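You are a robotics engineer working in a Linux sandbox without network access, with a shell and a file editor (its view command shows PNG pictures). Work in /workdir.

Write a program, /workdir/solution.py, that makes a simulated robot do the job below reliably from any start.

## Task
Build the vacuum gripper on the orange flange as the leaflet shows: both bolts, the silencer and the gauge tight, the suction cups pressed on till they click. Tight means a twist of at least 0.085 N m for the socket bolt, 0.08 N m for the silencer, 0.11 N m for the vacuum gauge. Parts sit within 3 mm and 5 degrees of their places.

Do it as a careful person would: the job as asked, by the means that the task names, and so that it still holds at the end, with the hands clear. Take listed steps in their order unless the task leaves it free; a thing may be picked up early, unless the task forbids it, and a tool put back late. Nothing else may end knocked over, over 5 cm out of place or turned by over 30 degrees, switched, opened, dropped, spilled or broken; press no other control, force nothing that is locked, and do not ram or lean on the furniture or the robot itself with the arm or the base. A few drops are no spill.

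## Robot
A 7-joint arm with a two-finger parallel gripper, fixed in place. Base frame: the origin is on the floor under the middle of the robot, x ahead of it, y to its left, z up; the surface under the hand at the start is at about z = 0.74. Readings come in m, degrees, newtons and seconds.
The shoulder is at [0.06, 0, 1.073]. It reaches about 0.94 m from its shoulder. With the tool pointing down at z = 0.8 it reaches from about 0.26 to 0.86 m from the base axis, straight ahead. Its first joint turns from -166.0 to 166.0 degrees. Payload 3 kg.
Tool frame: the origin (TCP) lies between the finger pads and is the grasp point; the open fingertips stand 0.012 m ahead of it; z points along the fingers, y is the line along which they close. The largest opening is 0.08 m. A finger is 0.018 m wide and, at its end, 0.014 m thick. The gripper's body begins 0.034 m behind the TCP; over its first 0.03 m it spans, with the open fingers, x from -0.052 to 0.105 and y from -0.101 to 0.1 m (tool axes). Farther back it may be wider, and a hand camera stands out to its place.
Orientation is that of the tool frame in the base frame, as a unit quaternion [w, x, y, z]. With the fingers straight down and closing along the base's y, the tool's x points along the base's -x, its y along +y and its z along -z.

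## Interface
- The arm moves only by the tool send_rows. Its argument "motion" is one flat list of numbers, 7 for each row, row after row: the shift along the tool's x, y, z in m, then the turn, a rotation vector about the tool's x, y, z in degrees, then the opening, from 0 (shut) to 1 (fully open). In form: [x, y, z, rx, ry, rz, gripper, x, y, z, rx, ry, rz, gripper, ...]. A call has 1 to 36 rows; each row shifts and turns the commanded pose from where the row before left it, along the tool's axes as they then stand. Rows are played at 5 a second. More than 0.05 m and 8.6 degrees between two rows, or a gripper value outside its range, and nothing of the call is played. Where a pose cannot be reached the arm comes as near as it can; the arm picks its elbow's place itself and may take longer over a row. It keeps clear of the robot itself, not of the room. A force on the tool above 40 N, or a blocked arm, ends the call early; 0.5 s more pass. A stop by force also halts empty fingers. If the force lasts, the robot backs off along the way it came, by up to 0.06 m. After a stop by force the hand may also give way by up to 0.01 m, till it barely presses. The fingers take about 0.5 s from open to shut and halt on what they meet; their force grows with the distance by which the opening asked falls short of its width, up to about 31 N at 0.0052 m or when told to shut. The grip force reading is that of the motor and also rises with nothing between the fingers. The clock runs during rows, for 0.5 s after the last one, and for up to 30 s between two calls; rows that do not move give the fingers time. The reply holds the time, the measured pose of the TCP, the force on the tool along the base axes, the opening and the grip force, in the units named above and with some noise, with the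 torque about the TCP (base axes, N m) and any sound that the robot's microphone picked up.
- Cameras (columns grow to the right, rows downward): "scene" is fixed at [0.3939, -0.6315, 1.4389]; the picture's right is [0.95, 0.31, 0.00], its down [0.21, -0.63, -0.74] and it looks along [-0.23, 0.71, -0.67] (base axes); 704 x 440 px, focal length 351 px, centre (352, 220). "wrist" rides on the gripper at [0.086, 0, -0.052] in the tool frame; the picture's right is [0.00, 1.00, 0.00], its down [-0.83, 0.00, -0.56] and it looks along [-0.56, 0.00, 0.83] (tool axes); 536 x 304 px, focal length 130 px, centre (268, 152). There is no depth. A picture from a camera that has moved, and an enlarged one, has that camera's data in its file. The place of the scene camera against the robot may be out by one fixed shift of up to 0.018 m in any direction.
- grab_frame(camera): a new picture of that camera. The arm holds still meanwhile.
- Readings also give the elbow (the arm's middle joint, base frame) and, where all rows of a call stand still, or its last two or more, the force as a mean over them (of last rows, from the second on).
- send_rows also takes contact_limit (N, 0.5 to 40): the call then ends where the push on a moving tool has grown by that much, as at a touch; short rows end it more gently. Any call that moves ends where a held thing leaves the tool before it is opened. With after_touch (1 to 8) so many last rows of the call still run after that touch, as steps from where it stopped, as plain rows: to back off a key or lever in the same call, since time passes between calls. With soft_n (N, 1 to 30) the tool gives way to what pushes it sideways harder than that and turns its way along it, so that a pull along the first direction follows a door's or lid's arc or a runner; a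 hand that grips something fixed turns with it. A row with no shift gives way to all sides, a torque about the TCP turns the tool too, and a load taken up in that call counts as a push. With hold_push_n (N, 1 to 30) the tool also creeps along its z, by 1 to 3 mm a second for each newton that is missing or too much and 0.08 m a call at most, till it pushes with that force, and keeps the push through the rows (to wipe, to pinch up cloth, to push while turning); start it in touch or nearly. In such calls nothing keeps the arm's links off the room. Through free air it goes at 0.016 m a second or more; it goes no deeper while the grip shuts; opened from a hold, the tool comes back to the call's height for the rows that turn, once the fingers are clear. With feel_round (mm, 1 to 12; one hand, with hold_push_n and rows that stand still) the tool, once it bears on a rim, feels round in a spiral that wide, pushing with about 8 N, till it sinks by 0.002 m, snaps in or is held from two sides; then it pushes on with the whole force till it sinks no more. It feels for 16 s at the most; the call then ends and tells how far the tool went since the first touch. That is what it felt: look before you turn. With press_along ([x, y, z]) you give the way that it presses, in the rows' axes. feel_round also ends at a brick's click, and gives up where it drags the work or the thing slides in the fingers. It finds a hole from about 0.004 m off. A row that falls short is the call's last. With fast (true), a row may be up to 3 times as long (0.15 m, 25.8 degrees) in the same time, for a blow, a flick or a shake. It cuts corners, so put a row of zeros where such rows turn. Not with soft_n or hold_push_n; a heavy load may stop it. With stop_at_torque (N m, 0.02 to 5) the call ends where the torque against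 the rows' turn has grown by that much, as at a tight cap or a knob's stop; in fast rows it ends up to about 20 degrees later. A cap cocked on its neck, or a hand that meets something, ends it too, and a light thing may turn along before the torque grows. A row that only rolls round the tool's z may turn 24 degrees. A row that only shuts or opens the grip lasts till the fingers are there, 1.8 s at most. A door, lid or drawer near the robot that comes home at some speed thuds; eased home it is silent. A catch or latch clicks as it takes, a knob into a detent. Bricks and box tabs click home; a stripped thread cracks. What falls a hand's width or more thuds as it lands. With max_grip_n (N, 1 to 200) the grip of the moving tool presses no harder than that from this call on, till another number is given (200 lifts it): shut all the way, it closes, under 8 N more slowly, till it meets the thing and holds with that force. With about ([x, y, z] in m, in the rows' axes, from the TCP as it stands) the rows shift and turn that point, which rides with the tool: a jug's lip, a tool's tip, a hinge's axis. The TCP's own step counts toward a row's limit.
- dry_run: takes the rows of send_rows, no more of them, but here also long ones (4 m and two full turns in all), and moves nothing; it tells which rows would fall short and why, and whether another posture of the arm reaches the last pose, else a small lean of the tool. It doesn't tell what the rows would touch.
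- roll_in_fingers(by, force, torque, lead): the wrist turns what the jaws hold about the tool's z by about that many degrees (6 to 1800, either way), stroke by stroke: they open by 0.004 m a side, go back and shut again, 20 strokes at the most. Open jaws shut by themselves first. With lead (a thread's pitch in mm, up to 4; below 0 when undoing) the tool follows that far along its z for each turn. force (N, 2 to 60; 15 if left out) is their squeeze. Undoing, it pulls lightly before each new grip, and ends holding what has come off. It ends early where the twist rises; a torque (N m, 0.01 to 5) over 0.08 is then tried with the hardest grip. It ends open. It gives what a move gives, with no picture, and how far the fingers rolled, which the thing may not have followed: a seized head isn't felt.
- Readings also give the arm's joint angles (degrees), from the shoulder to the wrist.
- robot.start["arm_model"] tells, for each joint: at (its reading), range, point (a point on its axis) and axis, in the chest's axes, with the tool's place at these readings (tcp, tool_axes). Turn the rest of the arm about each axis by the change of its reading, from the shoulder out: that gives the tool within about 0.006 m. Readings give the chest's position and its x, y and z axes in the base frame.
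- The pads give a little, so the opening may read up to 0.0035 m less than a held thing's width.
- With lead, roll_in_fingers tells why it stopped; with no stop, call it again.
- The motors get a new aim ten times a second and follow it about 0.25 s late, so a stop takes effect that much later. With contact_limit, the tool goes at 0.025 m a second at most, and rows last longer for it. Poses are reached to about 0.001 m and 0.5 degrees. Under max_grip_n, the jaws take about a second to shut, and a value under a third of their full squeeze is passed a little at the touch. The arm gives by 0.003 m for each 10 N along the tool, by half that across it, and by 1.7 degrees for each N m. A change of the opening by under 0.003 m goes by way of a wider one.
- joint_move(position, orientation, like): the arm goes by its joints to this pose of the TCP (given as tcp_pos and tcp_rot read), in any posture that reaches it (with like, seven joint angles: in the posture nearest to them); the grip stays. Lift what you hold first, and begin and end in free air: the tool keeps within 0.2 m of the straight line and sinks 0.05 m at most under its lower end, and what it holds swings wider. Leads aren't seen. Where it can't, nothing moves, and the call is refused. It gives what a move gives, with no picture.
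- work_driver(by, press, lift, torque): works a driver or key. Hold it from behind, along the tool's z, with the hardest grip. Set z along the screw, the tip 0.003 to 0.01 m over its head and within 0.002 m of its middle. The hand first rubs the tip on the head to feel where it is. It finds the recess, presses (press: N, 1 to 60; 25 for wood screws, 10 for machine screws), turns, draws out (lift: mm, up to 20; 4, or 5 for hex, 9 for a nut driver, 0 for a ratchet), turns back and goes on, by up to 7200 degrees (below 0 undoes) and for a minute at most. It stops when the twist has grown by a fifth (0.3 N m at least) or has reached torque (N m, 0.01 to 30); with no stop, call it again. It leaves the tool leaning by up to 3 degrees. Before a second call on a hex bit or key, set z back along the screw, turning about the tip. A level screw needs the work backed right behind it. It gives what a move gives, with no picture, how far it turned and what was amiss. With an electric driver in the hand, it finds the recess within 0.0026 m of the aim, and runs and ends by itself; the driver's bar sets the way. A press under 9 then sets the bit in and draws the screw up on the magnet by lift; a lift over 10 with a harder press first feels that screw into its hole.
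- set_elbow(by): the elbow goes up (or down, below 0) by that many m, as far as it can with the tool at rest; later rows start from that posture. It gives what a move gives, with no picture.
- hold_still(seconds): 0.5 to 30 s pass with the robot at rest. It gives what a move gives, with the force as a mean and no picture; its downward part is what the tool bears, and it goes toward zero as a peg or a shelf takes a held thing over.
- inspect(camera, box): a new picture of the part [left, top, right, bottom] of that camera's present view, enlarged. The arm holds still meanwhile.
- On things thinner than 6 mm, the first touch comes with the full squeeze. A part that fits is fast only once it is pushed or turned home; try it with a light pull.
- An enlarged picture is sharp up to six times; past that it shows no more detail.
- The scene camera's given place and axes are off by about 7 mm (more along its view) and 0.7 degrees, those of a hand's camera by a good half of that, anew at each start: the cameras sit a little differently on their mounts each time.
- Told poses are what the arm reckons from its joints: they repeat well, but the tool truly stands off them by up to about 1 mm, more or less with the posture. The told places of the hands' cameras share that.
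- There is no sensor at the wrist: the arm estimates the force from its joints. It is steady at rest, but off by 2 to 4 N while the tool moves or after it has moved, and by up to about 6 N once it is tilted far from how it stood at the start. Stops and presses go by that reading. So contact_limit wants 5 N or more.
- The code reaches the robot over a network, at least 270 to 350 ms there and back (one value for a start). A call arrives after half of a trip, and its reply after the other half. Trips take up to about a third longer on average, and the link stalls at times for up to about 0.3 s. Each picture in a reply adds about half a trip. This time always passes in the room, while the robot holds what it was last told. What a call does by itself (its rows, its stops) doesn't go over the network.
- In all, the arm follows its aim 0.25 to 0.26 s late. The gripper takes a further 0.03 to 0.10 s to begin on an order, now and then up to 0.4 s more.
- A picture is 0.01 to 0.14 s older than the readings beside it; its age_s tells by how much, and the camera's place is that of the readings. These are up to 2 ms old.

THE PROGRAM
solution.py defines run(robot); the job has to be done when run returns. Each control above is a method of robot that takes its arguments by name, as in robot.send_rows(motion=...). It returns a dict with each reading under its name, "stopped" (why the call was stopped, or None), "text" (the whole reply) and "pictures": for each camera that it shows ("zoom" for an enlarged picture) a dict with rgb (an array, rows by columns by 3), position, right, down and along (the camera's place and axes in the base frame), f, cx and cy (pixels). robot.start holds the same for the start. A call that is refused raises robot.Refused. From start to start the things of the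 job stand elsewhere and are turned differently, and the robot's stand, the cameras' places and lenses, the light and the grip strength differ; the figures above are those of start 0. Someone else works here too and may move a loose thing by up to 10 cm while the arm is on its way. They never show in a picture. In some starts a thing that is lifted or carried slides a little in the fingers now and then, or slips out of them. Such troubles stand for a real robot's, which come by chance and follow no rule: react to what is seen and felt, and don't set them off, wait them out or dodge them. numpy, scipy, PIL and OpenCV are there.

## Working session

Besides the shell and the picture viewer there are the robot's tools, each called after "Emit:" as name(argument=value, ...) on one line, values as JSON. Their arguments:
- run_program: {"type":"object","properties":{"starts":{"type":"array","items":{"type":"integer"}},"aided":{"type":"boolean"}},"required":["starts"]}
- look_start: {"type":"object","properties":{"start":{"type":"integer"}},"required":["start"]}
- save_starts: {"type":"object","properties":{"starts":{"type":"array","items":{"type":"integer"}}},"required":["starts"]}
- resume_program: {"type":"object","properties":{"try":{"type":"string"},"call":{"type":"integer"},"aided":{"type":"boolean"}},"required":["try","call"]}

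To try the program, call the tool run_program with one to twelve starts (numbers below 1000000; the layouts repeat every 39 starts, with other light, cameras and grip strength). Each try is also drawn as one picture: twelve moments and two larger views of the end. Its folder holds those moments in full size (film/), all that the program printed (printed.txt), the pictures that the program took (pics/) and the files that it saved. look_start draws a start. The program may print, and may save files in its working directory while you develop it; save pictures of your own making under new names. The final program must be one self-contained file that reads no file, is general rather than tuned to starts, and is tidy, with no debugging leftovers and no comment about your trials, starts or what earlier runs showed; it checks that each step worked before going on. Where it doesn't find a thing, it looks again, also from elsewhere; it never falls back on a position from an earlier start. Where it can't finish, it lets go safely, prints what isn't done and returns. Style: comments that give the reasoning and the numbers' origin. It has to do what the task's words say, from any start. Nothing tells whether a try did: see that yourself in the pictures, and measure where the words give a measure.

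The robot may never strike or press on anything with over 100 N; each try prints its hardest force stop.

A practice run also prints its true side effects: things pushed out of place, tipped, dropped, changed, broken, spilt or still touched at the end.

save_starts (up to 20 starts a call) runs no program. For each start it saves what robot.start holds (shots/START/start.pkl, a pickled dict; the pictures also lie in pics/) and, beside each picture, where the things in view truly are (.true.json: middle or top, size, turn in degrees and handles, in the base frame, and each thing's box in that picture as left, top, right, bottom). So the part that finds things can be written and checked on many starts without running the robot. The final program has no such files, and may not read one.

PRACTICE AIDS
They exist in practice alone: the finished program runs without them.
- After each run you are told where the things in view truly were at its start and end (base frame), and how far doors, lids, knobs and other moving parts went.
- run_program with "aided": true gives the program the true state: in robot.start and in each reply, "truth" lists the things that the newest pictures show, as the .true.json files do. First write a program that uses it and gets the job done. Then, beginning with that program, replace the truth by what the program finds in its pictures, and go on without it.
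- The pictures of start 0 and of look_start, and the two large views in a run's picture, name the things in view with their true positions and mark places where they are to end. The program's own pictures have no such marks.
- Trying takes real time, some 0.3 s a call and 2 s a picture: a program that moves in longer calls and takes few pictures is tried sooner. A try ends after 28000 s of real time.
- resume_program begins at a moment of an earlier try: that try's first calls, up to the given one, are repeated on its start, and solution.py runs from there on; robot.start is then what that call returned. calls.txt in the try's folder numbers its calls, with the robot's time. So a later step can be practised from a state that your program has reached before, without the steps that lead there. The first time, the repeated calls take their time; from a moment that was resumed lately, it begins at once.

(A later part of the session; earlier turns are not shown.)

```bash
cd /workdir; cat src/60_find.py src/70_cell.py
```

```text
# ---------------------------------------------------------------- finding the things

SEEN, CLOTH, RED, GREEN, BLUE, YELLOW, BRASS, WOOD, WHITE, GREY, DARK, BLACK = (1 << bit for bit in range(12))
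ANY_PAINT = (1 << 12) - 1


def spot_flange(view):
    """How well, and about where, a picture shows something orange with blue bench all round it."""
    ground = grid(span(-400, 1000, 4), span(-1000, 1000, 4), [BENCH + 22])[:, :, 0]
    pixels = view.project(ground)
    _, red, blue = np.moveaxis(view.sample(tints(view), pixels), -1, 0)
    orange = view.shows(pixels) & (red > 0.5) & (red < 1.3) & (blue < -0.15)
    bench = view.shows(pixels) & (blue - red > 0.08) & (blue > -0.02)
    radius = np.linalg.norm(grid(span(-120, 120, 4), span(-120, 120, 4)), axis=-1)

    def share(mask, within):
        return cv2.filter2D(mask.astype(np.float32), -1, (within / within.sum()).astype(np.float32))

    score = np.minimum(share(orange, radius < 42), 0.15) * share(bench, (radius > 70) & (radius < 115)) ** 3
    score = ndimage.gaussian_filter(score, 3)
    return score.max(), ground[np.unravel_index(score.argmax(), score.shape)]


def tints(view):
    """Logarithms of brightness, of red against green and of blue against green."""
    red, green, blue = np.moveaxis(np.log(view.smooth + 8), -1, 0)
    return np.dstack([green, red - green, blue - green])


def sort_paints(view, cloth):
    """Mark each pixel with its paints. They are told against the bench's blue, which cancels the light.

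    The bounds lie about midway between the values that the paints take in pictures.
    """
    tint = tints(view)
    bare = np.abs(tint[..., 1:] - cloth[1:]).max(-1) < 0.08
    light, red, blue = np.moveaxis(tint - (np.median(tint[bare], 0) if bare.mean() > 0.02 else cloth), -1, 0)
    neutral = (np.abs(red - 0.15) < 0.1) & (np.abs(blue + 0.13) < 0.12)
    dull = (np.abs(red) < 0.35) & (np.abs(blue) < 0.25)
    warm = (red > 0.22) & (red < 0.6)
    view.paints = (SEEN + CLOTH * ((np.abs(red + 0.02) < 0.09) & (np.abs(blue - 0.03) < 0.1) & (light > -0.75))
                   + RED * (red > 0.9) + GREEN * ((red < -0.4) & (blue < 0.0)) + BLUE * ((red < -0.15) & (blue > 0.28))
                   + YELLOW * (warm & (blue < -1.0)) + BRASS * (warm & (blue < -0.55))
                   + WOOD * (warm & (blue < -0.28) & (blue > -0.75))
                   + WHITE * (neutral & (light > 0.15)) + GREY * (neutral & (light > -0.7))
                   + DARK * (dull & (light < -0.35)) + BLACK * (dull & (light < -0.7))).astype(np.uint16)


def paints_at(view, points):
    """The paints that a picture shows at these points; 0 where it tells nothing."""
    pixels = view.project(points)
    shown = view.shows(pixels, 0)
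    column, row = np.moveaxis(np.rint(pixels * shown[..., None]).astype(int), -1, 0)
    return view.paints[row, column] * shown


def wipe(view, shape, pose, paints=ANY_PAINT):
    """Take the pixels that a known thing explains out of the search for others."""
    cover = np.zeros(view.paints.shape, np.uint8)
    for piece in shape.pieces(6.0):
        points = place(pose, piece)
        points = points[(points - view.pose[:3, 3]) @ view.pose[:3, 2] > 5]
        if len(points):
            cv2.fillConvexPoly(cover, cv2.convexHull(np.rint(view.project(points)).astype(np.int32)), 1)
    cover = cv2.dilate(cover, np.ones((5, 5), np.uint8)) > 0
    view.paints[cover & (view.paints & paints > 0)] = 0


class Kind:
    """A kind of thing.

    patches: (paint, points) that tell it in pictures; the first is the one that is looked for.
    paints:  all that it shows.
    tilts:   the angles of its axis from upright at which it can rest on the bench.
    spin:    after how many degrees about its axis it looks the same again; 0 if it is round.
    marks:   points on rings or ribs near its bottom, where its outline does not tell the ends apart.
    """

    def __init__(self, name, shape, patches, paints, tilts=(0,), spin=0, marks=None):
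        self.name, self.shape, self.patches, self.paints = name, shape, patches, paints
        self.spin, self.marks = spin, marks
        self.skin = shape.skin(4.0 if shape.length < 100 else 10.0)
        self.middle = np.array([0, 0, shape.length / 2])
        self.rests = []
        for tilt in tilts:
            rest = turn(x=-tilt) @ shift(*-self.middle)
            self.rests.append(raised(rest, -place(rest, self.skin)[:, 2].min()))

    def likeness(self, poses, views):
        """For each pose, how far the pictures show the patches in their paints (0 to 1)."""
        poses, product = np.array(poses), 1.0
        for paint, points in self.patches:
            world = points @ poses[:, :3, :3].transpose(0, 2, 1) + poses[:, None, :3, 3]
            seen = np.concatenate([paints_at(view, world) for view in views], 1)
            # A patch that is hidden in nearly all pictures counts as half missing.
            doubt = 0.2 * len(points)
            product = product * ((seen & paint > 0).sum(1) + doubt / 2) / ((seen > 0).sum(1) + doubt)
        return product ** (1 / len(self.patches))


class Thing:
    def __init__(self, kind, pose, mounted=False):
        self.kind, self.pose, self.mounted = kind, pose, mounted
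        self.perched = False  # loose, but caught on the way to its seat

    @property
    def middle(self):
        return place(self.pose, self.kind.middle)

    @property
    def skin(self):
        return place(self.pose, self.kind.skin)

    @property
    def body(self):
        return self.kind.shape, self.pose


def lies(pose):
    return 20 < tilt_of(pose) < 160


def hoops(*levels, step=6.0):
    return np.concatenate([hoop(radius, z, step=step) for radius, z in levels])


METAL = WHITE | GREY | BLACK
flange_kind = Kind("flange", FLANGE, [], METAL | WOOD | BRASS)
leaflet_kind = Kind("leaflet", LEAFLET, [(GREY, dots(span(-208, 208, 26), [0], (5, 12, 60))),
                                         (CLOTH, np.r_[dots(span(-208, 208, 26), [-6], [-4]),
                                                       dots((-223, 223), [0], span(4, 40, 6))])], ANY_PAINT, [34], 360)
key_kind = Kind("hex key", KEY, [(YELLOW, dots((-6, 6), span(-25, 25, 7), (81, 93)))], YELLOW | BRASS | GREY | BLACK, spin=180)
block_kind = Kind("drilled block", BLOCK, [(WOOD, dots(span(-64, 64, 16), (-20, -10, 10, 20), (3, 21)))],
                  WOOD | BRASS | BLACK, spin=180)
board_kind = Kind("peg board", BOARD, [(WOOD, dots(span(-91, 91, 13), (-18, -8, 8, 18), [6]))], WOOD | METAL, spin=180)
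stand_kind = Kind("gauge stand", STAND, [(WOOD, hoops((9, 10), (17, 10))), (CLOTH, hoops((30, 5)))], WOOD | BRASS | BLACK)
plate_kind = Kind("gripper plate", PLATE,
                  [(GREY, dots(span(-78, 78, 13), (-37, -14, 14, 37), [7])), (BRASS, hoop(5, 20, *PORT_PLACE, 3)),
                   (BRASS, np.concatenate([dots([x], [y], span(12, 42, 6)) for x, y in STEM_PLACES]))],
                  METAL | BRASS | WOOD | BLUE, spin=360)
disc_kind = Kind("adapter disc", DISC, [(RED, hoops((12.5, 14), (26, 14), (26, 2)))], RED | BLACK)
cup_kind = Kind("suction cup", CUP, [(GREEN, hoops((5, 2), (5, 7), (11, 15.6), (8, 22), (13.5, 25)))], GREEN | BLACK, (0, 180, 79, 67))
gauge_kind = Kind("vacuum gauge", GAUGE, [(WHITE | DARK, hoops((5, 27), (10, 27), (13, 17), (13, 22))),
                                          (DARK, hoops((14.2, 18), (14.2, 25))), (WHITE, hoops((6, 27), (10.5, 27)))],
                  METAL | BRASS | WOOD, (0, 180, 90, 55))
silencer_kind = Kind("silencer", SILENCER, [(GREY, hoops((5, 27), (11, 26), (11.5, 14), (11.5, 2)))], METAL, (0, 180, 90),
                     marks=hoops(*[(13.05, z) for z in span(5, 9.5, 1)], step=0.5))
cartridge_kind = Kind("ejector cartridge", CARTRIDGE, [(BLUE, hoops(*[(4, z) for z in span(2, 34, 5)]))], BLUE | BLACK, (0, 180, 90),
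                      marks=hoops(*[(6, ring + z) for ring in (5, 15) for z in span(-1, 1, 0.25)], step=1))
bolt_kind = Kind("socket bolt", BOLT, [(BLACK, hoops(*[(1.2, z) for z in span(2, 24, 4)], (3.2, 27), (3.2, 31)))], BLACK, (0, 180, 86))

# Large things come first, since they explain pixels that look like the small ones.
INVENTORY = ((block_kind, 1), (board_kind, 1), (plate_kind, 1), (disc_kind, 1), (stand_kind, 1), (cup_kind, 4),
             (gauge_kind, 1), (silencer_kind, 1), (cartridge_kind, 1), (bolt_kind, 2))


def floor_at(points, things):
    """The height of what would bear a part at these places: the bench, or a flat thing on it."""
    floor = np.full(points.shape[:-1], BENCH)
    for thing in things:
        local = place(invert(thing.pose), points)[..., :2]
        for low, high in thing.kind.shape.slabs if thing.kind not in (key_kind, leaflet_kind) else ():
            over = ((local > low[:2]) & (local < high[:2])).all(-1)
            floor[over] = np.maximum(floor[over], thing.pose[2, 3] + high[2])
    return floor


def sweep(kind, rest, spot, views, reach, spin=360):
    """The likest pose of a thing that rests near `spot`, and its likeness."""
    size = np.ptp(place(rest, kind.skin)[:, :2], axis=0).max() / 2
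    turning = kind.spin or 0 < tilt_of(rest) < 179
    swing = spin / 2 if turning else 0
    while True:
        step = reach / 4
        twist = np.degrees(step / size)
        offsets = dots(span(-reach, reach, step), span(-reach, reach, step), [0])
        poses = np.array([spot @ turn(z=angle) for angle in (span(-swing, swing, twist) if swing else [0])])
        poses = np.repeat(poses[None], len(offsets), 0)
        poses[..., :3, 3] += offsets[:, None]
        poses = poses.reshape(-1, 4, 4)
        scores = kind.likeness(poses @ rest, views)
        # Of poses that score alike, the middle one is the best guess.
        best = poses[scores >= scores.max() - 0.005]
        spot = best[np.linalg.norm(best[:, :3, 3] - best[:, :3, 3].mean(0), axis=1).argmin()]
        if step < 1.2:
            return spot @ rest, scores.max()
        reach, swing = 1.4 * step, 1.4 * twist * bool(swing)


def settle(kind, pose, views, things, reaches=(2.5, 1.5, 1.0, 0.7)):
    """Fit a resting thing by its edges: it may shift and turn on the bench, but hardly rise."""
    level = invert(pose) @ shift(*place(pose, kind.middle))
    turning = kind.spin or 1 < tilt_of(pose) < 179
    near = [thing.body for thing in things if np.linalg.norm(thing.middle - pose[:3, 3]) < 200]
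    return Fit(kind.shape, pose, views, (4, 4, 1.5, 0, 0, 5 * bool(turning)), near, reaches, level)


class Search:
    """Finds things on the bench in a set of painted views, round those that are known."""

    STEP = 3.0

    def __init__(self, views, bench, known):
        self.views, self.things = views, []
        # The bench is 1.3 m wide and 0.7 m deep, with the flange near its middle.
        self.ground = place(bench, grid(span(-600, 700, self.STEP), span(-400, 450, self.STEP), [-50])[:, :, 0])
        cloth = sum(paints_at(view, self.ground) & CLOTH > 0 for view in views) > 0
        patches, _ = ndimage.label(ndimage.binary_opening(cloth, iterations=3))
        largest = np.argwhere(patches == np.bincount(patches.ravel())[1:].argmax() + 1)
        area = cv2.fillConvexPoly(np.zeros(cloth.shape, np.uint8), cv2.convexHull(largest[:, ::-1].astype(np.int32)), 1)
        self.area = ndimage.binary_erosion(area, iterations=3)
        for thing in known:
            self.add(thing)

    def add(self, thing):
        self.things.append(thing)
        for view in self.views:
            wipe(view, *thing.body, thing.kind.paints)

    def spots(self, kind, count):
        """Places where all views agree on the kind's paint."""
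        paint, points = kind.patches[0]
        floor = self.ground.copy()
        floor[..., 2] = floor_at(floor, self.things)
        votes = 0
        for rest in kind.rests:
            seen = np.array([paints_at(view, floor + UP * place(rest, points)[:, 2].mean()) for view in self.views])
            votes = np.maximum(votes, ((seen & paint > 0).sum(0) / ((seen > 0).sum(0) + 0.5)) ** 2)
        size = np.linalg.norm(points[:, :2], axis=1).mean() / self.STEP
        votes = ndimage.gaussian_filter(votes * self.area, max(0.7, 0.7 * size))
        peaks = (votes == ndimage.maximum_filter(votes, int(size) + 5)) & (votes > 0.15 * votes.max())
        return floor[peaks][np.argsort(-votes[peaks])[:count]]

    def find(self, kind, count):
        """Add up to `count` things of a kind. Returns how many were found."""
        guesses, found = [], 0
        for spot in self.spots(kind, count + 3):
            reach = 40 if kind.spin else 12
            for rest in kind.rests:
                pose, likeness = sweep(kind, rest, shift(*spot), self.views, reach)
                if likeness > 0.45:
                    if kind is block_kind:
                        pose = search(kind.shape, pose, self.views, 10)
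                    fit = settle(kind, pose, self.views, self.things)
                    # Where two ways of standing look alike, upright is the likelier.
                    merit = likeness * (0.3 + fit.support) * (1.0 if tilt_of(rest) < 1 else 0.9)
                    guesses.append((merit, Thing(kind, fit.pose)))
        for merit, thing in sorted(guesses, key=lambda guess: -guess[0]):
            if found < count and merit > 0.55 and kind.likeness([thing.pose], self.views)[0] > 0.45 and all(
                    np.linalg.norm(thing.middle - other.middle) > 10 for other in self.things):
                thing.merit = merit
                self.add(thing)
                found += 1
        return found

    def find_key(self, block, held):
        """Settle which end of the block is the key's, and add the key if it stands there."""
        ways = block.pose, block.pose @ turn(z=180)
        poses = [pose for way in ways for pose in spun(way @ KEY_SEAT, 90, 2)]
        scores = key_kind.likeness(poses, self.views)
        if scores.max() > 0.6 and not held:
            block.pose = ways[2 * scores.argmax() // len(poses)]
            self.add(Thing(key_kind, poses[scores.argmax()]))
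        else:
            block.pose = max(ways, key=lambda way: settle(block_kind, way, self.views, [], (0.7, 0.7)).support)


# ---------------------------------------------------------------- knowing the bench and moving over it

class Cell:
    """The arm, its camera and what is known of the things on the bench."""

    def __init__(self, robot):
        self.arm = Arm(robot)
        self.camera = HandCamera(self.arm)
        self.things = []
        self.flange = self.bench = self.cloth = self.search = None
        # The thing in the fingers, its pose in the tool's frame (now and at first), and how it was taken.
        self.held = self.grip = self.first_grip = self.grasp = self.lean = None

    def loose(self, kind):
        return [thing for thing in self.things if thing.kind is kind and not thing.mounted]

    def others(self, *but):
        return [thing for thing in self.things if thing is not self.held and thing not in but]

    def distance(self, thing):
        return np.linalg.norm((thing.middle - self.arm.shoulder)[:2])

    def obstacles(self, *but):
        return np.concatenate([np.zeros((0, 3))] + [thing.skin for thing in self.others(*but)])

    # -- clearance

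    def room(self, tool, opening, points, load=False):
        """The least gap between `points` or the bench and a hand that comes in along its own axis."""
        slabs = np.array(finger_slabs(opening) + HAND_SLABS, float)
        if load:
            skin = place(self.grip, self.held.kind.skin)
            slabs = np.r_[slabs, [[skin.min(0), skin.max(0)]]]
        lowest = (tool[2, 3] + (slabs * tool[2, :3]).min(1).sum(1)).min() - BENCH
        local = place(invert(tool), points)
        local = local[(np.abs(local[:, :2]) < 150).all(1) & (local[:, 2] < slabs[:, 1, 2].max() + 30)]
        slabs[:, 0, 2] = -1000
        outside = np.maximum(np.maximum(slabs[:, :1] - local, local - slabs[:, 1:]), 0)
        return min(np.sqrt((outside ** 2).sum(2).min(initial=900)), 3 * lowest)

    def reachable(self, tool, points):
        """Whether the arm gets there with its wrist, some 65 mm in radius, clear of everything."""
        posture = self.arm.posture(tool)
        if posture is None:
            return False
        wrist = posture[1][5]
        return wrist[2] > BENCH + 100 and np.linalg.norm(points - wrist, axis=1).min() > 90

    def within_reach(self, tool, radius):
        """The same pose, drawn in to at most `radius` from the shoulder."""
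        out = (tool[:3, 3] - self.arm.shoulder) * [1, 1, 0]
        return shift(*(out * min(0.0, radius / np.linalg.norm(out) - 1))) @ tool

    def route(self, start, goal):
        """Stops on the way up, across and down to the goal, no higher than is needed to pass over everything."""
        arm, points = self.arm, self.obstacles()

        def room(tool):
            return self.room(tool, max(arm.width, arm.opening), points, self.held is not None)

        def clear(stops, least):
            return all(room(tool) > least for a, b in zip(stops, stops[1:])
                       for tool in arm.between(a, b, lambda far, angle: 1 + int(max(far / 10, angle / 5))))

        def climb(tool, height):
            # The hand crosses upright and short of full stretch, where it is free to turn.
            top = self.within_reach(hand_pose((*tool[:2, 3], height), yaw_of(tool)), 740)
            firsts = [raised(tool, np.clip(height - tool[2, 3], 0, rise)) for rise in (30, 0, 60, 100)]
            for first in firsts + [backed(tool, 50)] * int(height - tool[2, 3] > 50):
                if clear([tool, first, top], min(room(tool) - 1, 5)):
                    return [tool, first, top]
            return None

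        for height in max(start[2, 3], goal[2, 3]) + np.arange(0, 300, 15):
            up, down = climb(start, height), climb(goal, height)
            if up and down and clear([up[-1], down[-1]], 14):
                stops = up + down[::-1]
                return [stop for before, stop in zip(stops, stops[1:]) if max(gap(before, stop)) > 0.01]
        raise Trouble("there is no clear way for the hand")

    def travel(self, goal):
        self.arm.go(*self.route(self.arm.aim, goal) or [goal], speed=200)

    # -- looking

    def paint(self, view):
        sort_paints(view, self.cloth)
        tool = self.camera.tool_at(view)
        wipe(view, Shape(slabs=finger_slabs(self.arm.width)), tool)
        if self.held:
            wipe(view, self.held.kind.shape, tool @ self.grip)
        return view

    def look_at(self, *bodies):
        """A close-up of (shape, pose) bodies or of points; it knows what the hand hides in it."""
        points = np.concatenate([place(body[1], body[0].skin(8)) if isinstance(body, tuple) else body for body in bodies])
        margin = dots((-6, 6), (-6, 6), (-6, 6))
        view = self.camera.close_up((points[:, None] + margin).reshape(-1, 3))
        view.tool = self.camera.tool_at(view)
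        view.screens = [(hand_shape(self.arm.width), view.tool)]
        return view

    def all_in_place(self):
        """Whether the loose things near the hand are still there: none shows bare bench instead."""
        view = self.paint(self.camera.whole())
        for thing in self.others():
            if not thing.mounted and np.linalg.norm((thing.middle - self.arm.pose[:3, 3])[:2]) < 200:
                seen = paints_at(view, place(thing.pose, thing.kind.patches[0][1]))
                if (seen & CLOTH > 0).mean() > 0.85:
                    return False
        return True

    def look_for_flange(self):
        """About where the flange is; if it does not show from here, the arm rises and swings round to look."""
        arm = self.arm
        lookout = self.within_reach(hand_pose((*arm.aim[:2, 3], BENCH + 330), yaw_of(arm.aim)), 550)
        for swing in (None, 0, 30, 60, 30, 0, -30, -60):
            if swing is not None:
                arm.go(shift(*arm.shoulder) @ turn(z=swing) @ shift(*-arm.shoulder) @ lookout)
            score, spot = spot_flange(self.camera.whole())
            if score > 0.02:  # the flange scores 0.03 to 0.13, other orange things under 0.01
                return np.array([*spot[:2], FLANGE_TOP])
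        raise Trouble("the orange flange is not to be seen")

    def find_flange(self):
        """Find the flange, and calibrate the hand camera on it."""
        arm, camera = self.arm, self.camera
        spot = self.look_for_flange()
        facing = azimuth(spot - arm.shoulder) + 180
        arm.go(hand_pose(spot + 200 * UP, facing) @ shift(x=20), speed=200)
        view = camera.close_up(spot + dots((-90, 90), (-90, 90), (-40, 0)))
        pose = search(FLANGE_FACE, shift(*spot), [view], 55)
        pose = best_of(FLANGE, spun(pose @ turn(z=facing + 90), 90, 1.5), [view], blur=0.8)
        pose = Fit(FLANGE, pose, [view], (3, 3, 5, 0, 0, 3)).pose
        pose = raised(pose, FLANGE_TOP - pose[2, 3])
        views = []
        for swing, back, up in ((90, 0, 95), (0, 0, 95), (0, 70, 110), (-90, 70, 95), (-90, 0, 95), (-180, 0, 95)):
            arm.go(hand_pose(pose[:3, 3] + up * UP, facing - swing) @ shift(x=-back), speed=200)
            views.append(camera.close_up(place(pose, dots((-55, 55), (-45, 45), (-42, 0)))))
        # The flange is screwed down square to the bench, so its pose serves as the bench's frame too.
        camera.correction, self.bench = calibrate(views, pose)
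        for view in views:
            view.pose = view.told @ camera.correction
        pose = max((self.bench, self.bench @ turn(z=180)), key=lambda pose: Fit(
            DOWELS, pose, views, (0.1, 0.1, 1, 0, 0, 0.1), [(FLANGE_FACE, pose)], (0.6, 0.4)).support)
        self.flange = Thing(flange_kind, pose, mounted=True)
        self.things = [self.flange]

    def survey(self, thorough=False):
        """Look over the bench from 280 mm up and find all that is not yet built in; from more places if a thing is missing."""
        known = [thing for thing in self.things if thing.mounted or thing.perched]
        wanted = [(kind, count - sum(thing.kind is kind for thing in known + [self.held] if thing))
                  for kind, count in INVENTORY]
        views = []
        for places in (((-170, -30), (40, -30), (250, -30), (0, 110)),
                       ((-230, 90), (-330, -130), (-60, -170), (190, -170), (400, -130), (260, 90))):
            for x, y in places:
                tool = hand_pose(place(self.bench, (x, y, 230)), azimuth(self.bench[:, 0]) - 90)
                tool = self.within_reach(tool, 740)
                if self.arm.posture(tool):
                    self.travel(tool)
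                    views.append(self.camera.mosaic())
            if self.cloth is None:
                pixels = views[1].project(place(self.bench, grid(span(-200, 300, 10), span(-200, 150, 10), [-50])[:, :, 0]))
                self.cloth = np.median(views[1].sample(tints(views[1]), pixels)[views[1].shows(pixels)], 0)
            self.search = Search([self.paint(view) for view in views], self.bench, known)
            if not any(thing.kind is leaflet_kind for thing in known):
                pose, _ = sweep(leaflet_kind, turn(x=-34), self.bench @ shift(0, 220, -50), views, 100, 60)
                self.search.add(Thing(leaflet_kind, pose, mounted=True))
            missing = thorough
            for kind, count in wanted:
                if count and self.search.find(kind, count) < count:
                    missing = True
                elif kind is block_kind:
                    self.search.find_key(self.search.things[-1], self.held and self.held.kind is key_kind)
            self.things = self.search.things + [self.held] * bool(self.held)
            if not missing:
                break
```

```bash
cd /workdir; cat src/80_hand.py
```

```text
# ---------------------------------------------------------------- picking up and putting down

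class Grasp:
    """Where the fingers take a kind.

    level: the height on its axis where they touch it, and width: how wide it is there.
    depth, aside: where that point lies on the pads, which reach 12 mm ahead of the TCP and 9 to each side.
    rough: only good for moving it to a better place; at: where the fingers take it, if off its axis.
    """

    def __init__(self, level, width, depth, aside=0.0, play=10.0, rough=False, at=(0, 0)):
        self.level, self.width, self.depth, self.aside, self.opening = level, width, depth, aside, width + play
        self.rough, self.at = rough, at

    def at_the_tips(self, depth, aside):
        return Grasp(self.level, self.width, depth, aside, self.opening - self.width, self.rough, self.at)

    def tool(self, pose, yaw, lean):
        return hand_pose(place(pose, (*self.at, self.level)), yaw, lean) @ shift(self.aside, 0, -self.depth)


GRASPS = {
    disc_kind: Grasp(9, 57, 6, play=13),
    plate_kind: Grasp(20, 20, 6),  # by the boss, with the tips above the dowels; the plate itself is too wide
    bolt_kind: Grasp(29, 10, 8, aside=3.5),  # by the head, off the pads' middle so that they pass the boss
    key_kind: Grasp(87, 18, 0, play=18),
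    cartridge_kind: Grasp(30, 12, 6),
    silencer_kind: Grasp(21, 26, 6),
    gauge_kind: Grasp(21, 29, 7),
    cup_kind: Grasp(25, 30, -2),
}
# Small parts that stand on their heads are taken by what is then uppermost.
FOOT_GRASPS = {bolt_kind: Grasp(5, 6, 6), cartridge_kind: Grasp(6, 12, 6), silencer_kind: Grasp(6, 26, 6),
               gauge_kind: Grasp(5, 9, 5), cup_kind: Grasp(5, 15, 5)}
# Near the bench the hand can lean from -44 degrees, where its camera would touch, to 56, where its back would.
LEANS, STEEP, LEAN_LIMIT = (0, 10, -10, 20, -20, 30, -30, 40, -40), (56, 50, 45), 44


def upright_lean(grip):
    """How the hand leans when the part that it holds so stands upright."""
    return np.degrees(np.arctan2(grip[0, 2], -grip[2, 2]))


def holding(grip, pose, yaw):
    """The tool's pose with a part so held at `pose`, turned about its axis to bring the hand to `yaw`."""
    if yaw is not None:
        pose = pose @ turn(z=yaw - yaw_of(pose @ invert(grip)))
    return pose @ invert(grip)


class Handler(Cell):
    """Takes things, watches them in the fingers and puts them down."""

    def near(self, thing):
        return [other.body for other in self.others(thing)
                if other.kind is not leaflet_kind and np.linalg.norm(other.middle - thing.middle) < 200]

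    def strain(self, tool):
        """A small cost that keeps the wrist mid-range, and a leaning hand in the arm's plane."""
        sideways = np.sin(np.radians(yaw_of(tool) - azimuth(tool[:3, 3] - self.arm.shoulder)))
        return abs(self.arm.wrist_turn(tool) + 45) / 200 + abs(sideways * tool[2, 0]) * 2

    # -- taking

    def ways_in(self, thing):
        """Groups of (grasp, yaw, lean), the most useful first.

        A thing that is not upright is taken as nearly along its own axis as the bench allows.
        """
        kind, pose, tilt = thing.kind, thing.pose, tilt_of(thing.pose)
        grasp = (FOOT_GRASPS if tilt > 160 else GRASPS)[kind]
        heading, all_round = azimuth(pose[:, 2]), azimuth(self.arm.shoulder - pose[:3, 3]) + np.arange(0, 360, 10)

        def group(grasps, yaws, lean):
            plans = [(grasp, yaw, lean) for grasp, yaw in zip(grasps, yaws)]
            tips = ((7, 3), (9, 5.5), (10, 6.5)) if lies(pose) else ((7, 3), (9, 5.5)) if lean else ()
            return plans + [(grasp.at_the_tips(depth, aside * np.sign(lean)), yaw, lean)
                            for grasp, yaw, _ in plans for depth, aside in tips]

        if not lies(pose):
            yaws = azimuth(pose[:, 0]) + np.array([90, -90]) if kind is key_kind else all_round
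            for lean in STEEP + LEANS if tilt > 160 else LEANS + STEEP[::-1]:
                yield group(itertools.repeat(grasp), yaws, lean)
            return
        for lean in (*STEEP, 40, 30, -30, 20, -20):
            if tilt - abs(lean) < LEAN_LIMIT:
                yield group([grasp], [heading + 180 * (lean > 0)], lean)
        for lean in LEANS:
            yield group([grasp] * 2, [heading, heading + 180], lean)
        spread = [2 * np.abs((thing.skin - thing.middle) @ hand_pose((0, 0, 0), yaw)[:3, 1]).max() for yaw in all_round]
        for lean in LEANS:
            yield group([Grasp(kind.middle[2], width, 5, play=7, rough=True) for width in spread], all_round, lean)

    def ways_to_slide(self, thing):
        """Groups of grasps for sliding: the key by its handle, either way round, and the plate by its nearest stem."""
        if thing.kind is key_kind:
            ways = [(Grasp(87, width, 0, play=14, rough=True), azimuth(thing.pose[:, 0]) + yaw)
                    for width, yaw in ((18, 90), (18, -90), (56, 0), (56, 180))]
        else:
            stem = min(STEM_PLACES, key=lambda stem: np.linalg.norm(place(thing.pose, (*stem, 0)) - self.arm.shoulder))
            ways = [(Grasp(31, 10, 4, rough=True, at=stem), yaw) for yaw in range(0, 360, 10)]
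        return [[(grasp, yaw, lean) for grasp, yaw in ways] for lean in LEANS]

    def plan_grasp(self, thing, things=None, most_lean=90, suits=lambda grip: True, ways=None):
        """(grasp, yaw, lean) with room for the hand, a view of the thing and a grip that `suits`, or None."""
        things = [other for other in (self.others() if things is None else things)
                  if other is not thing and (other.kind is leaflet_kind or np.linalg.norm(other.middle - thing.middle) < 400)]
        points = np.concatenate([thing.skin] + [other.skin for other in things])
        screens = [other.body for other in things if other.kind is not leaflet_kind]
        for least in (2.5, 1.0):
            for plans in ways or self.ways_in(thing):
                rated = []
                for grasp, yaw, lean in plans:
                    tool = grasp.tool(thing.pose, yaw, lean)
                    if abs(lean) <= most_lean and suits(invert(tool) @ thing.pose):
                        room = self.room(tool, grasp.opening, points)
                        if room > least and self.room(tool, grasp.width + 2, thing.skin) > 0.5:
                            cost = self.strain(tool) + grasp.depth / 4 - min(room, 4.5) + grasp.width / 10
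                            rated.append((cost, len(rated), tool, (grasp, yaw, lean)))
                for _, _, tool, plan in sorted(rated):
                    hover = backed(tool, 60)
                    eye = (hover @ self.camera.MOUNT)[:3, 3]
                    if (all(self.room(raised(hover, by), plan[0].opening, points) > 3 for by in (20, 45))
                            and self.reachable(tool, points) and self.reachable(raised(hover, 30), points)
                            and in_sight(thing.skin[::5], eye, screens).mean() > 0.6):
                        return plan
        return None

    def fit_resting(self, thing, pose, views):
        """A resting thing may differ from its guess by a shift, and by turns about the bench's axes."""
        level = invert(pose) @ shift(*place(pose, thing.kind.middle))
        turns = thing.kind.spin or thing.kind is disc_kind or lies(pose)
        spread = 2, 2, 1, 3 * lies(pose), 3 * lies(pose), 3 * bool(turns)
        return Fit(thing.kind.shape, pose, views, spread, self.near(thing), about=level)

    def first_look(self, thing):
        """Find the thing in a close-up; it may turn out to rest otherwise than it seemed from afar."""
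        kind, near = thing.kind, self.near(thing)
        view = self.look_at(thing.body)
        poses = [thing.pose, search(kind.shape, thing.pose, [view], 5, near)]
        if kind is disc_kind:
            # Its four holes differ only in size, so each of four ways round is tried.
            pose = best_of(DISC, spun(poses[1], 45, 1.5), [view])
            poses = [pose @ turn(z=angle) for angle in (0, 90, 180, 270)]
        foot = shift(*thing.middle[:2], thing.skin[:, 2].min()) @ turn(z=azimuth(thing.pose[:, 2]) - 90)
        for rest in filter(lies, kind.rests) if lies(thing.pose) else ():
            guesses = [pose @ rest for spot in spun(foot, 16, 4) for pose in shifted(spot, 4, 0.8)]
            poses.append(best_of(kind.shape, guesses, [view], near))
        fit = max((self.fit_resting(thing, pose, [view]) for pose in poses), key=lambda fit: fit.support)
        if fit.support < 0.45:
            raise Trouble(f"the {kind.name} is not where it was seen")
        thing.pose = fit.pose
        if kind.marks is not None:
            # The marked end shows some three times as much pattern as the other.
            other = fit.pose @ shift(z=kind.shape.length) @ turn(x=180)
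            odds = 1.6 if tilt_of(fit.pose) < 20 else 1.0
            if pattern(kind.marks, other, [view], near) > odds * pattern(kind.marks, fit.pose, [view], near):
                thing.pose = other
        return view

    def close_on(self, thing, plan):
        """Grip a thing as planned; nothing is gripped if a close look calls for another plan."""
        arm, kind, guess = self.arm, thing.kind, thing.pose
        grasp, yaw, lean = plan
        axis = 0 if kind is key_kind else 2

        def tool():
            swing = azimuth(thing.pose[:, axis]) - azimuth(guess[:, axis]) if kind is key_kind or lies(guess) else 0
            return grasp.tool(thing.pose, yaw + swing, lean)

        def look_again():
            views.append(self.look_at(thing.body))
            fit = self.fit_resting(thing, thing.pose, views)
            if fit.last_support < 0.25:
                raise Trouble(f"the {kind.name} is no longer where it was seen")
            thing.pose = fit.pose

        arm.opening = grasp.opening
        self.travel(backed(tool(), 60))
        if not self.all_in_place():
            raise Trouble("something on the bench has been moved")
        views = [self.first_look(thing)]
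        if thing.pose[:3, 2] @ guess[:3, 2] < np.cos(np.radians(8)):
            return
        # A second look on the way down gives the height as well.
        arm.go(backed(tool(), 22), speed=80)
        look_again()
        arm.home_in(tool(), -tool()[:3, 2], within=0.6)
        look_again()
        grip = invert(views[-1].tool) @ thing.pose
        grip[1, 3] -= place(grip, (*grasp.at, grasp.level))[1]  # the fingers centre it
        arm.jaws(0, 200)
        self.held, self.grip, self.first_grip, self.grasp, self.lean = thing, grip, grip, grasp, lean
        thing.perched = False

    def pick(self, thing, plan):
        self.close_on(thing, plan)
        if self.held:
            self.withdraw(35)
            self.check_grip()

    def draw_nearer(self, thing, foot, by):
        """Slide a thing that is out of reach toward the robot, together with the `foot` that it stands on."""
        arm, plan = self.arm, self.plan_grasp(thing, ways=self.ways_to_slide(thing))
        points = self.obstacles(thing, foot)
        around, inward = cKDTree(points[:, :2]), azimuth(arm.shoulder - thing.middle)

        def room(step):
            return min(min(around.query((foot.skin + part * step)[:, :2])[0].min(),
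                           self.room(shift(*part * step) @ plan[0].tool(thing.pose, *plan[1:]), plan[0].opening, points))
                       for part in (0.5, 1.0))

        steps = [place(turn(z=inward + swing), (by, 0, 0)) for swing in (0, 15, -15, 30, -30, 45, -45)]
        step = plan and next((step for step in steps if room(step) > 2), None)
        if step is None:
            raise Trouble(f"the {thing.kind.name} is out of reach and cannot be drawn nearer")
        self.close_on(thing, plan)
        if self.held:
            try:
                arm.go(shift(*step) @ arm.aim, speed=20)
            finally:
                self.let_go()
            self.withdraw(50)
            self.survey()

    def withdraw(self, by):
        """Leave straight up if there is room, else the way the fingers point."""
        arm, points = self.arm, self.obstacles()
        ways = [[raised(arm.aim, part) for part in span(4, by, 10)],
                [backed(raised(arm.aim, 4), part) for part in span(0, by, 10)]]
        rooms = [min(self.room(tool, arm.width, points) for tool in way) for way in ways]
        way = ways[0] if self.held and rooms[0] > min(2.0, rooms[1] - 0.5) else ways[1]
        arm.go(way[0], way[-1], speed=50)

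    def check_grip(self):
        """Find the held thing in the fingers again; it may have slid or be gone."""
        arm, kind = self.arm, self.held.kind
        if arm.width < 3 or (abs(arm.width - self.grasp.width) > 5 and not self.grasp.rough):
            raise Trouble(f"the {kind.name} is not in the fingers as it should be")
        if self.grasp.rough:
            return
        view = self.look_at((kind.shape, arm.pose @ self.grip))
        view.screens += [other.body for other in self.others() if other.kind in (plate_kind, key_kind) or other.mounted
                         if np.linalg.norm(other.middle - arm.pose[:3, 3]) < 170]
        spin = 3 * bool(kind.spin or kind is disc_kind)
        about = invert(self.first_grip)
        # One picture tells little along its line of sight, so the fit keeps to where the thing was taken.
        fit = Fit(kind.shape, view.tool @ self.first_grip, [view], (0.3, 1, 0.7, 1, 2, spin), about=about)
        if fit.support < 0.75:
            # Between flat pads a thing can shift in their plane and swing about the closing line.
            slid = [view.tool @ shift(x, 0, z) @ turn(y=angle) @ self.first_grip
                    for x in span(-6, 6, 1) for z in span(-10, 10, 1) for angle in span(-20, 20, 2)]
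            other = Fit(kind.shape, best_of(kind.shape, slid, [view]), [view], (2, 1, 2, 1, 3, spin), about=about)
            if other.support > fit.support + 0.12:
                fit, self.first_grip = other, invert(view.tool) @ other.pose
        if fit.support < 0.35:
            raise Trouble(f"the {kind.name} does not show in the fingers as it should")
        self.grip = invert(view.tool) @ fit.pose

    # -- putting down

    def plan_placing(self, thing, grip, pose, yaws):
        """[yaw] at which the hand has the most room to bring a thing down to `pose` and open, or []."""
        points, opening = self.obstacles(thing), GRASPS[thing.kind].opening - 2
        points = points[np.linalg.norm(points - pose[:3, 3], axis=1) < 350]
        rated = []
        for yaw in yaws:
            tool = holding(grip, pose, yaw)
            room = min(self.room(raised(tool, by), opening, points) for by in (0, 12, 30))
            if room > 1.0:
                rated.append((self.strain(tool) - min(room, 6), len(rated), tool, yaw))
        for _, _, tool, yaw in sorted(rated):
            if self.reachable(tool, points) and self.reachable(raised(tool, 100), points):
                return [yaw]
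        return []

    def bring(self, base, seat, entry, yaw):
        """Bring the held part to 3 mm over the place where it meets `base`, `entry` above its `seat` there.

        Part and base are measured by the same camera in the same posture, so the errors of both cancel.
        Returns the tool's pose with the part at its seat.
        """
        arm = self.arm

        def tool(height):
            return raised(holding(self.grip, base.pose @ seat, yaw), height)

        self.travel(tool(entry + 55))
        views = []
        for height in (55, 14):
            if views:
                arm.go(tool(entry + height), speed=60)
            self.check_grip()
            views.append(self.look_at(base.body))
            views[-1].screens.append((self.held.kind.shape, views[-1].tool @ self.grip))
            pose = base.pose if base.mounted else search(base.kind.shape, base.pose, views, 5)
            fit = Fit(base.kind.shape, pose, views, (1, 1, 0.5 * len(views), 0, 0, 0.3 if base.mounted else 2), self.near(base))
            if fit.support > 0.35:
                base.pose = fit.pose
            elif not base.mounted:
                raise Trouble(f"the {base.kind.name} does not show where it should")
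        arm.home_in(tool(entry + 3), UP, self.grip[:3, 3])
        return tool(0)

    def let_go(self, opening=None):
        arm, thing = self.arm, self.held
        thing.pose = arm.pose @ self.grip
        # The arm gives 0.3 mm a newton; unless that is eased off, the hand lurches on as it opens.
        pressing = min(arm.pose[2, 3] - arm.aim[2, 3], 0.3 * (arm.force[2] - 4))
        if pressing > 0.5:
            arm.play([raised(arm.aim, pressing)])
        arm.jaws(opening or self.grasp.opening - 2)
        self.held = None
        return thing

    def free_spots(self, radius):
        """Places on the bare bench for a thing of this radius, the roomiest in easy reach first."""
        inside = ndimage.binary_erosion(self.search.area, iterations=10 + int(radius / 3))
        spots = self.search.ground[::6, ::6][inside[::6, ::6]]
        # The plate's place over the flange counts as taken from the start.
        taken = np.r_[self.obstacles(), place(self.flange.pose, plate_kind.skin)][:, :2]
        room = cKDTree(taken).query(spots[:, :2])[0] - radius
        out = np.linalg.norm((spots - self.arm.shoulder)[:, :2], axis=1)
        merit = np.minimum(room, 110) - np.abs(out - 540) / 4 - np.linalg.norm(spots - self.arm.pose[:3, 3], axis=1) / 20
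        usable = (room > 8) & (out > 350) & (out < 770)
        return spots[usable][np.argsort(-merit[usable])]

    def can_right(self, kind, pose):
        """Whether a part let go at this slant can be taken so as to stand it up, even if it rolls a little."""
        def stands(grip):
            return tilt_of(grip) > 180 - LEAN_LIMIT and self.room(shift(z=BENCH) @ invert(grip), 30, np.zeros((0, 3))) > 1

        rest = min(filter(lies, kind.rests), key=lambda rest: abs(tilt_of(rest) - tilt_of(pose)))
        spot = shift(*place(pose, kind.middle)[:2], BENCH) @ turn(z=azimuth(pose[:, 2]) - 90)
        rolled = spot @ shift(y=8), spot @ shift(x=10) @ turn(z=12), spot @ shift(x=-10) @ turn(z=-12)
        return all(self.plan_grasp(Thing(kind, spot @ rest), suits=stands) for spot in rolled)

    def plan_parking(self, opening):
        """The tool's pose for setting the held thing down, as near to upright as the hand can lean."""
        kind, points = self.held.kind, self.obstacles()
        skin, upright = place(self.grip, kind.skin), upright_lean(self.grip)
        spots = self.free_spots(np.linalg.norm(kind.skin[:, :2], axis=1).max())[:400:4]
        # A part let go at up to 105 degrees is well past tipping over, and comes to lie on its side.
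        tilts = [0, *map(tilt_of, filter(lies, kind.rests)), *(92, 100, 105) * (kind in FOOT_GRASPS)]
        leans = [upright - np.sign(upright) * tilt for tilt in tilts if not self.grasp.rough] + [self.lean]
        for choosy, lean in itertools.product((True, False), leans):
            for spot in spots if -LEAN_LIMIT < lean < STEEP[0] + 1 else ():
                for swing in (0, 180, 30, -30, 150, -150, 60, -60, 90, -90, 120, -120):
                    tool = hand_pose((0, 0, 0), azimuth(self.arm.shoulder - spot) + swing, lean)
                    foot, lying = place(tool, skin), lies(tool @ self.grip)
                    tool = shift(*(spot - [*foot[:, :2].mean(0), foot[:, 2].min() - 1.5 * lying])) @ tool
                    if (all(self.room(raised(tool, by), opening, points) > 1 for by in (0, 25))
                            and self.reachable(tool, points) and self.reachable(raised(tool, 70), points)
                            and not (choosy and lying and not self.can_right(kind, tool @ self.grip))):
                        return tool
        raise Trouble(f"there is no place to put the {kind.name} down")

    def put_down(self):
        """Set the held thing on a free place."""
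        arm, rough = self.arm, self.grasp.rough
        opening = max(self.grasp.opening, GRASPS[self.held.kind].opening)
        tool = self.plan_parking(opening)
        self.travel(raised(tool, 35))
        arm.go(raised(tool, 8), speed=50)
        arm.lower(raised(tool, -1), 10, speed=8)
        thing = self.let_go(opening)
        self.withdraw(50)
        if rough or tilt_of(thing.pose) > 5:
            self.survey()
```

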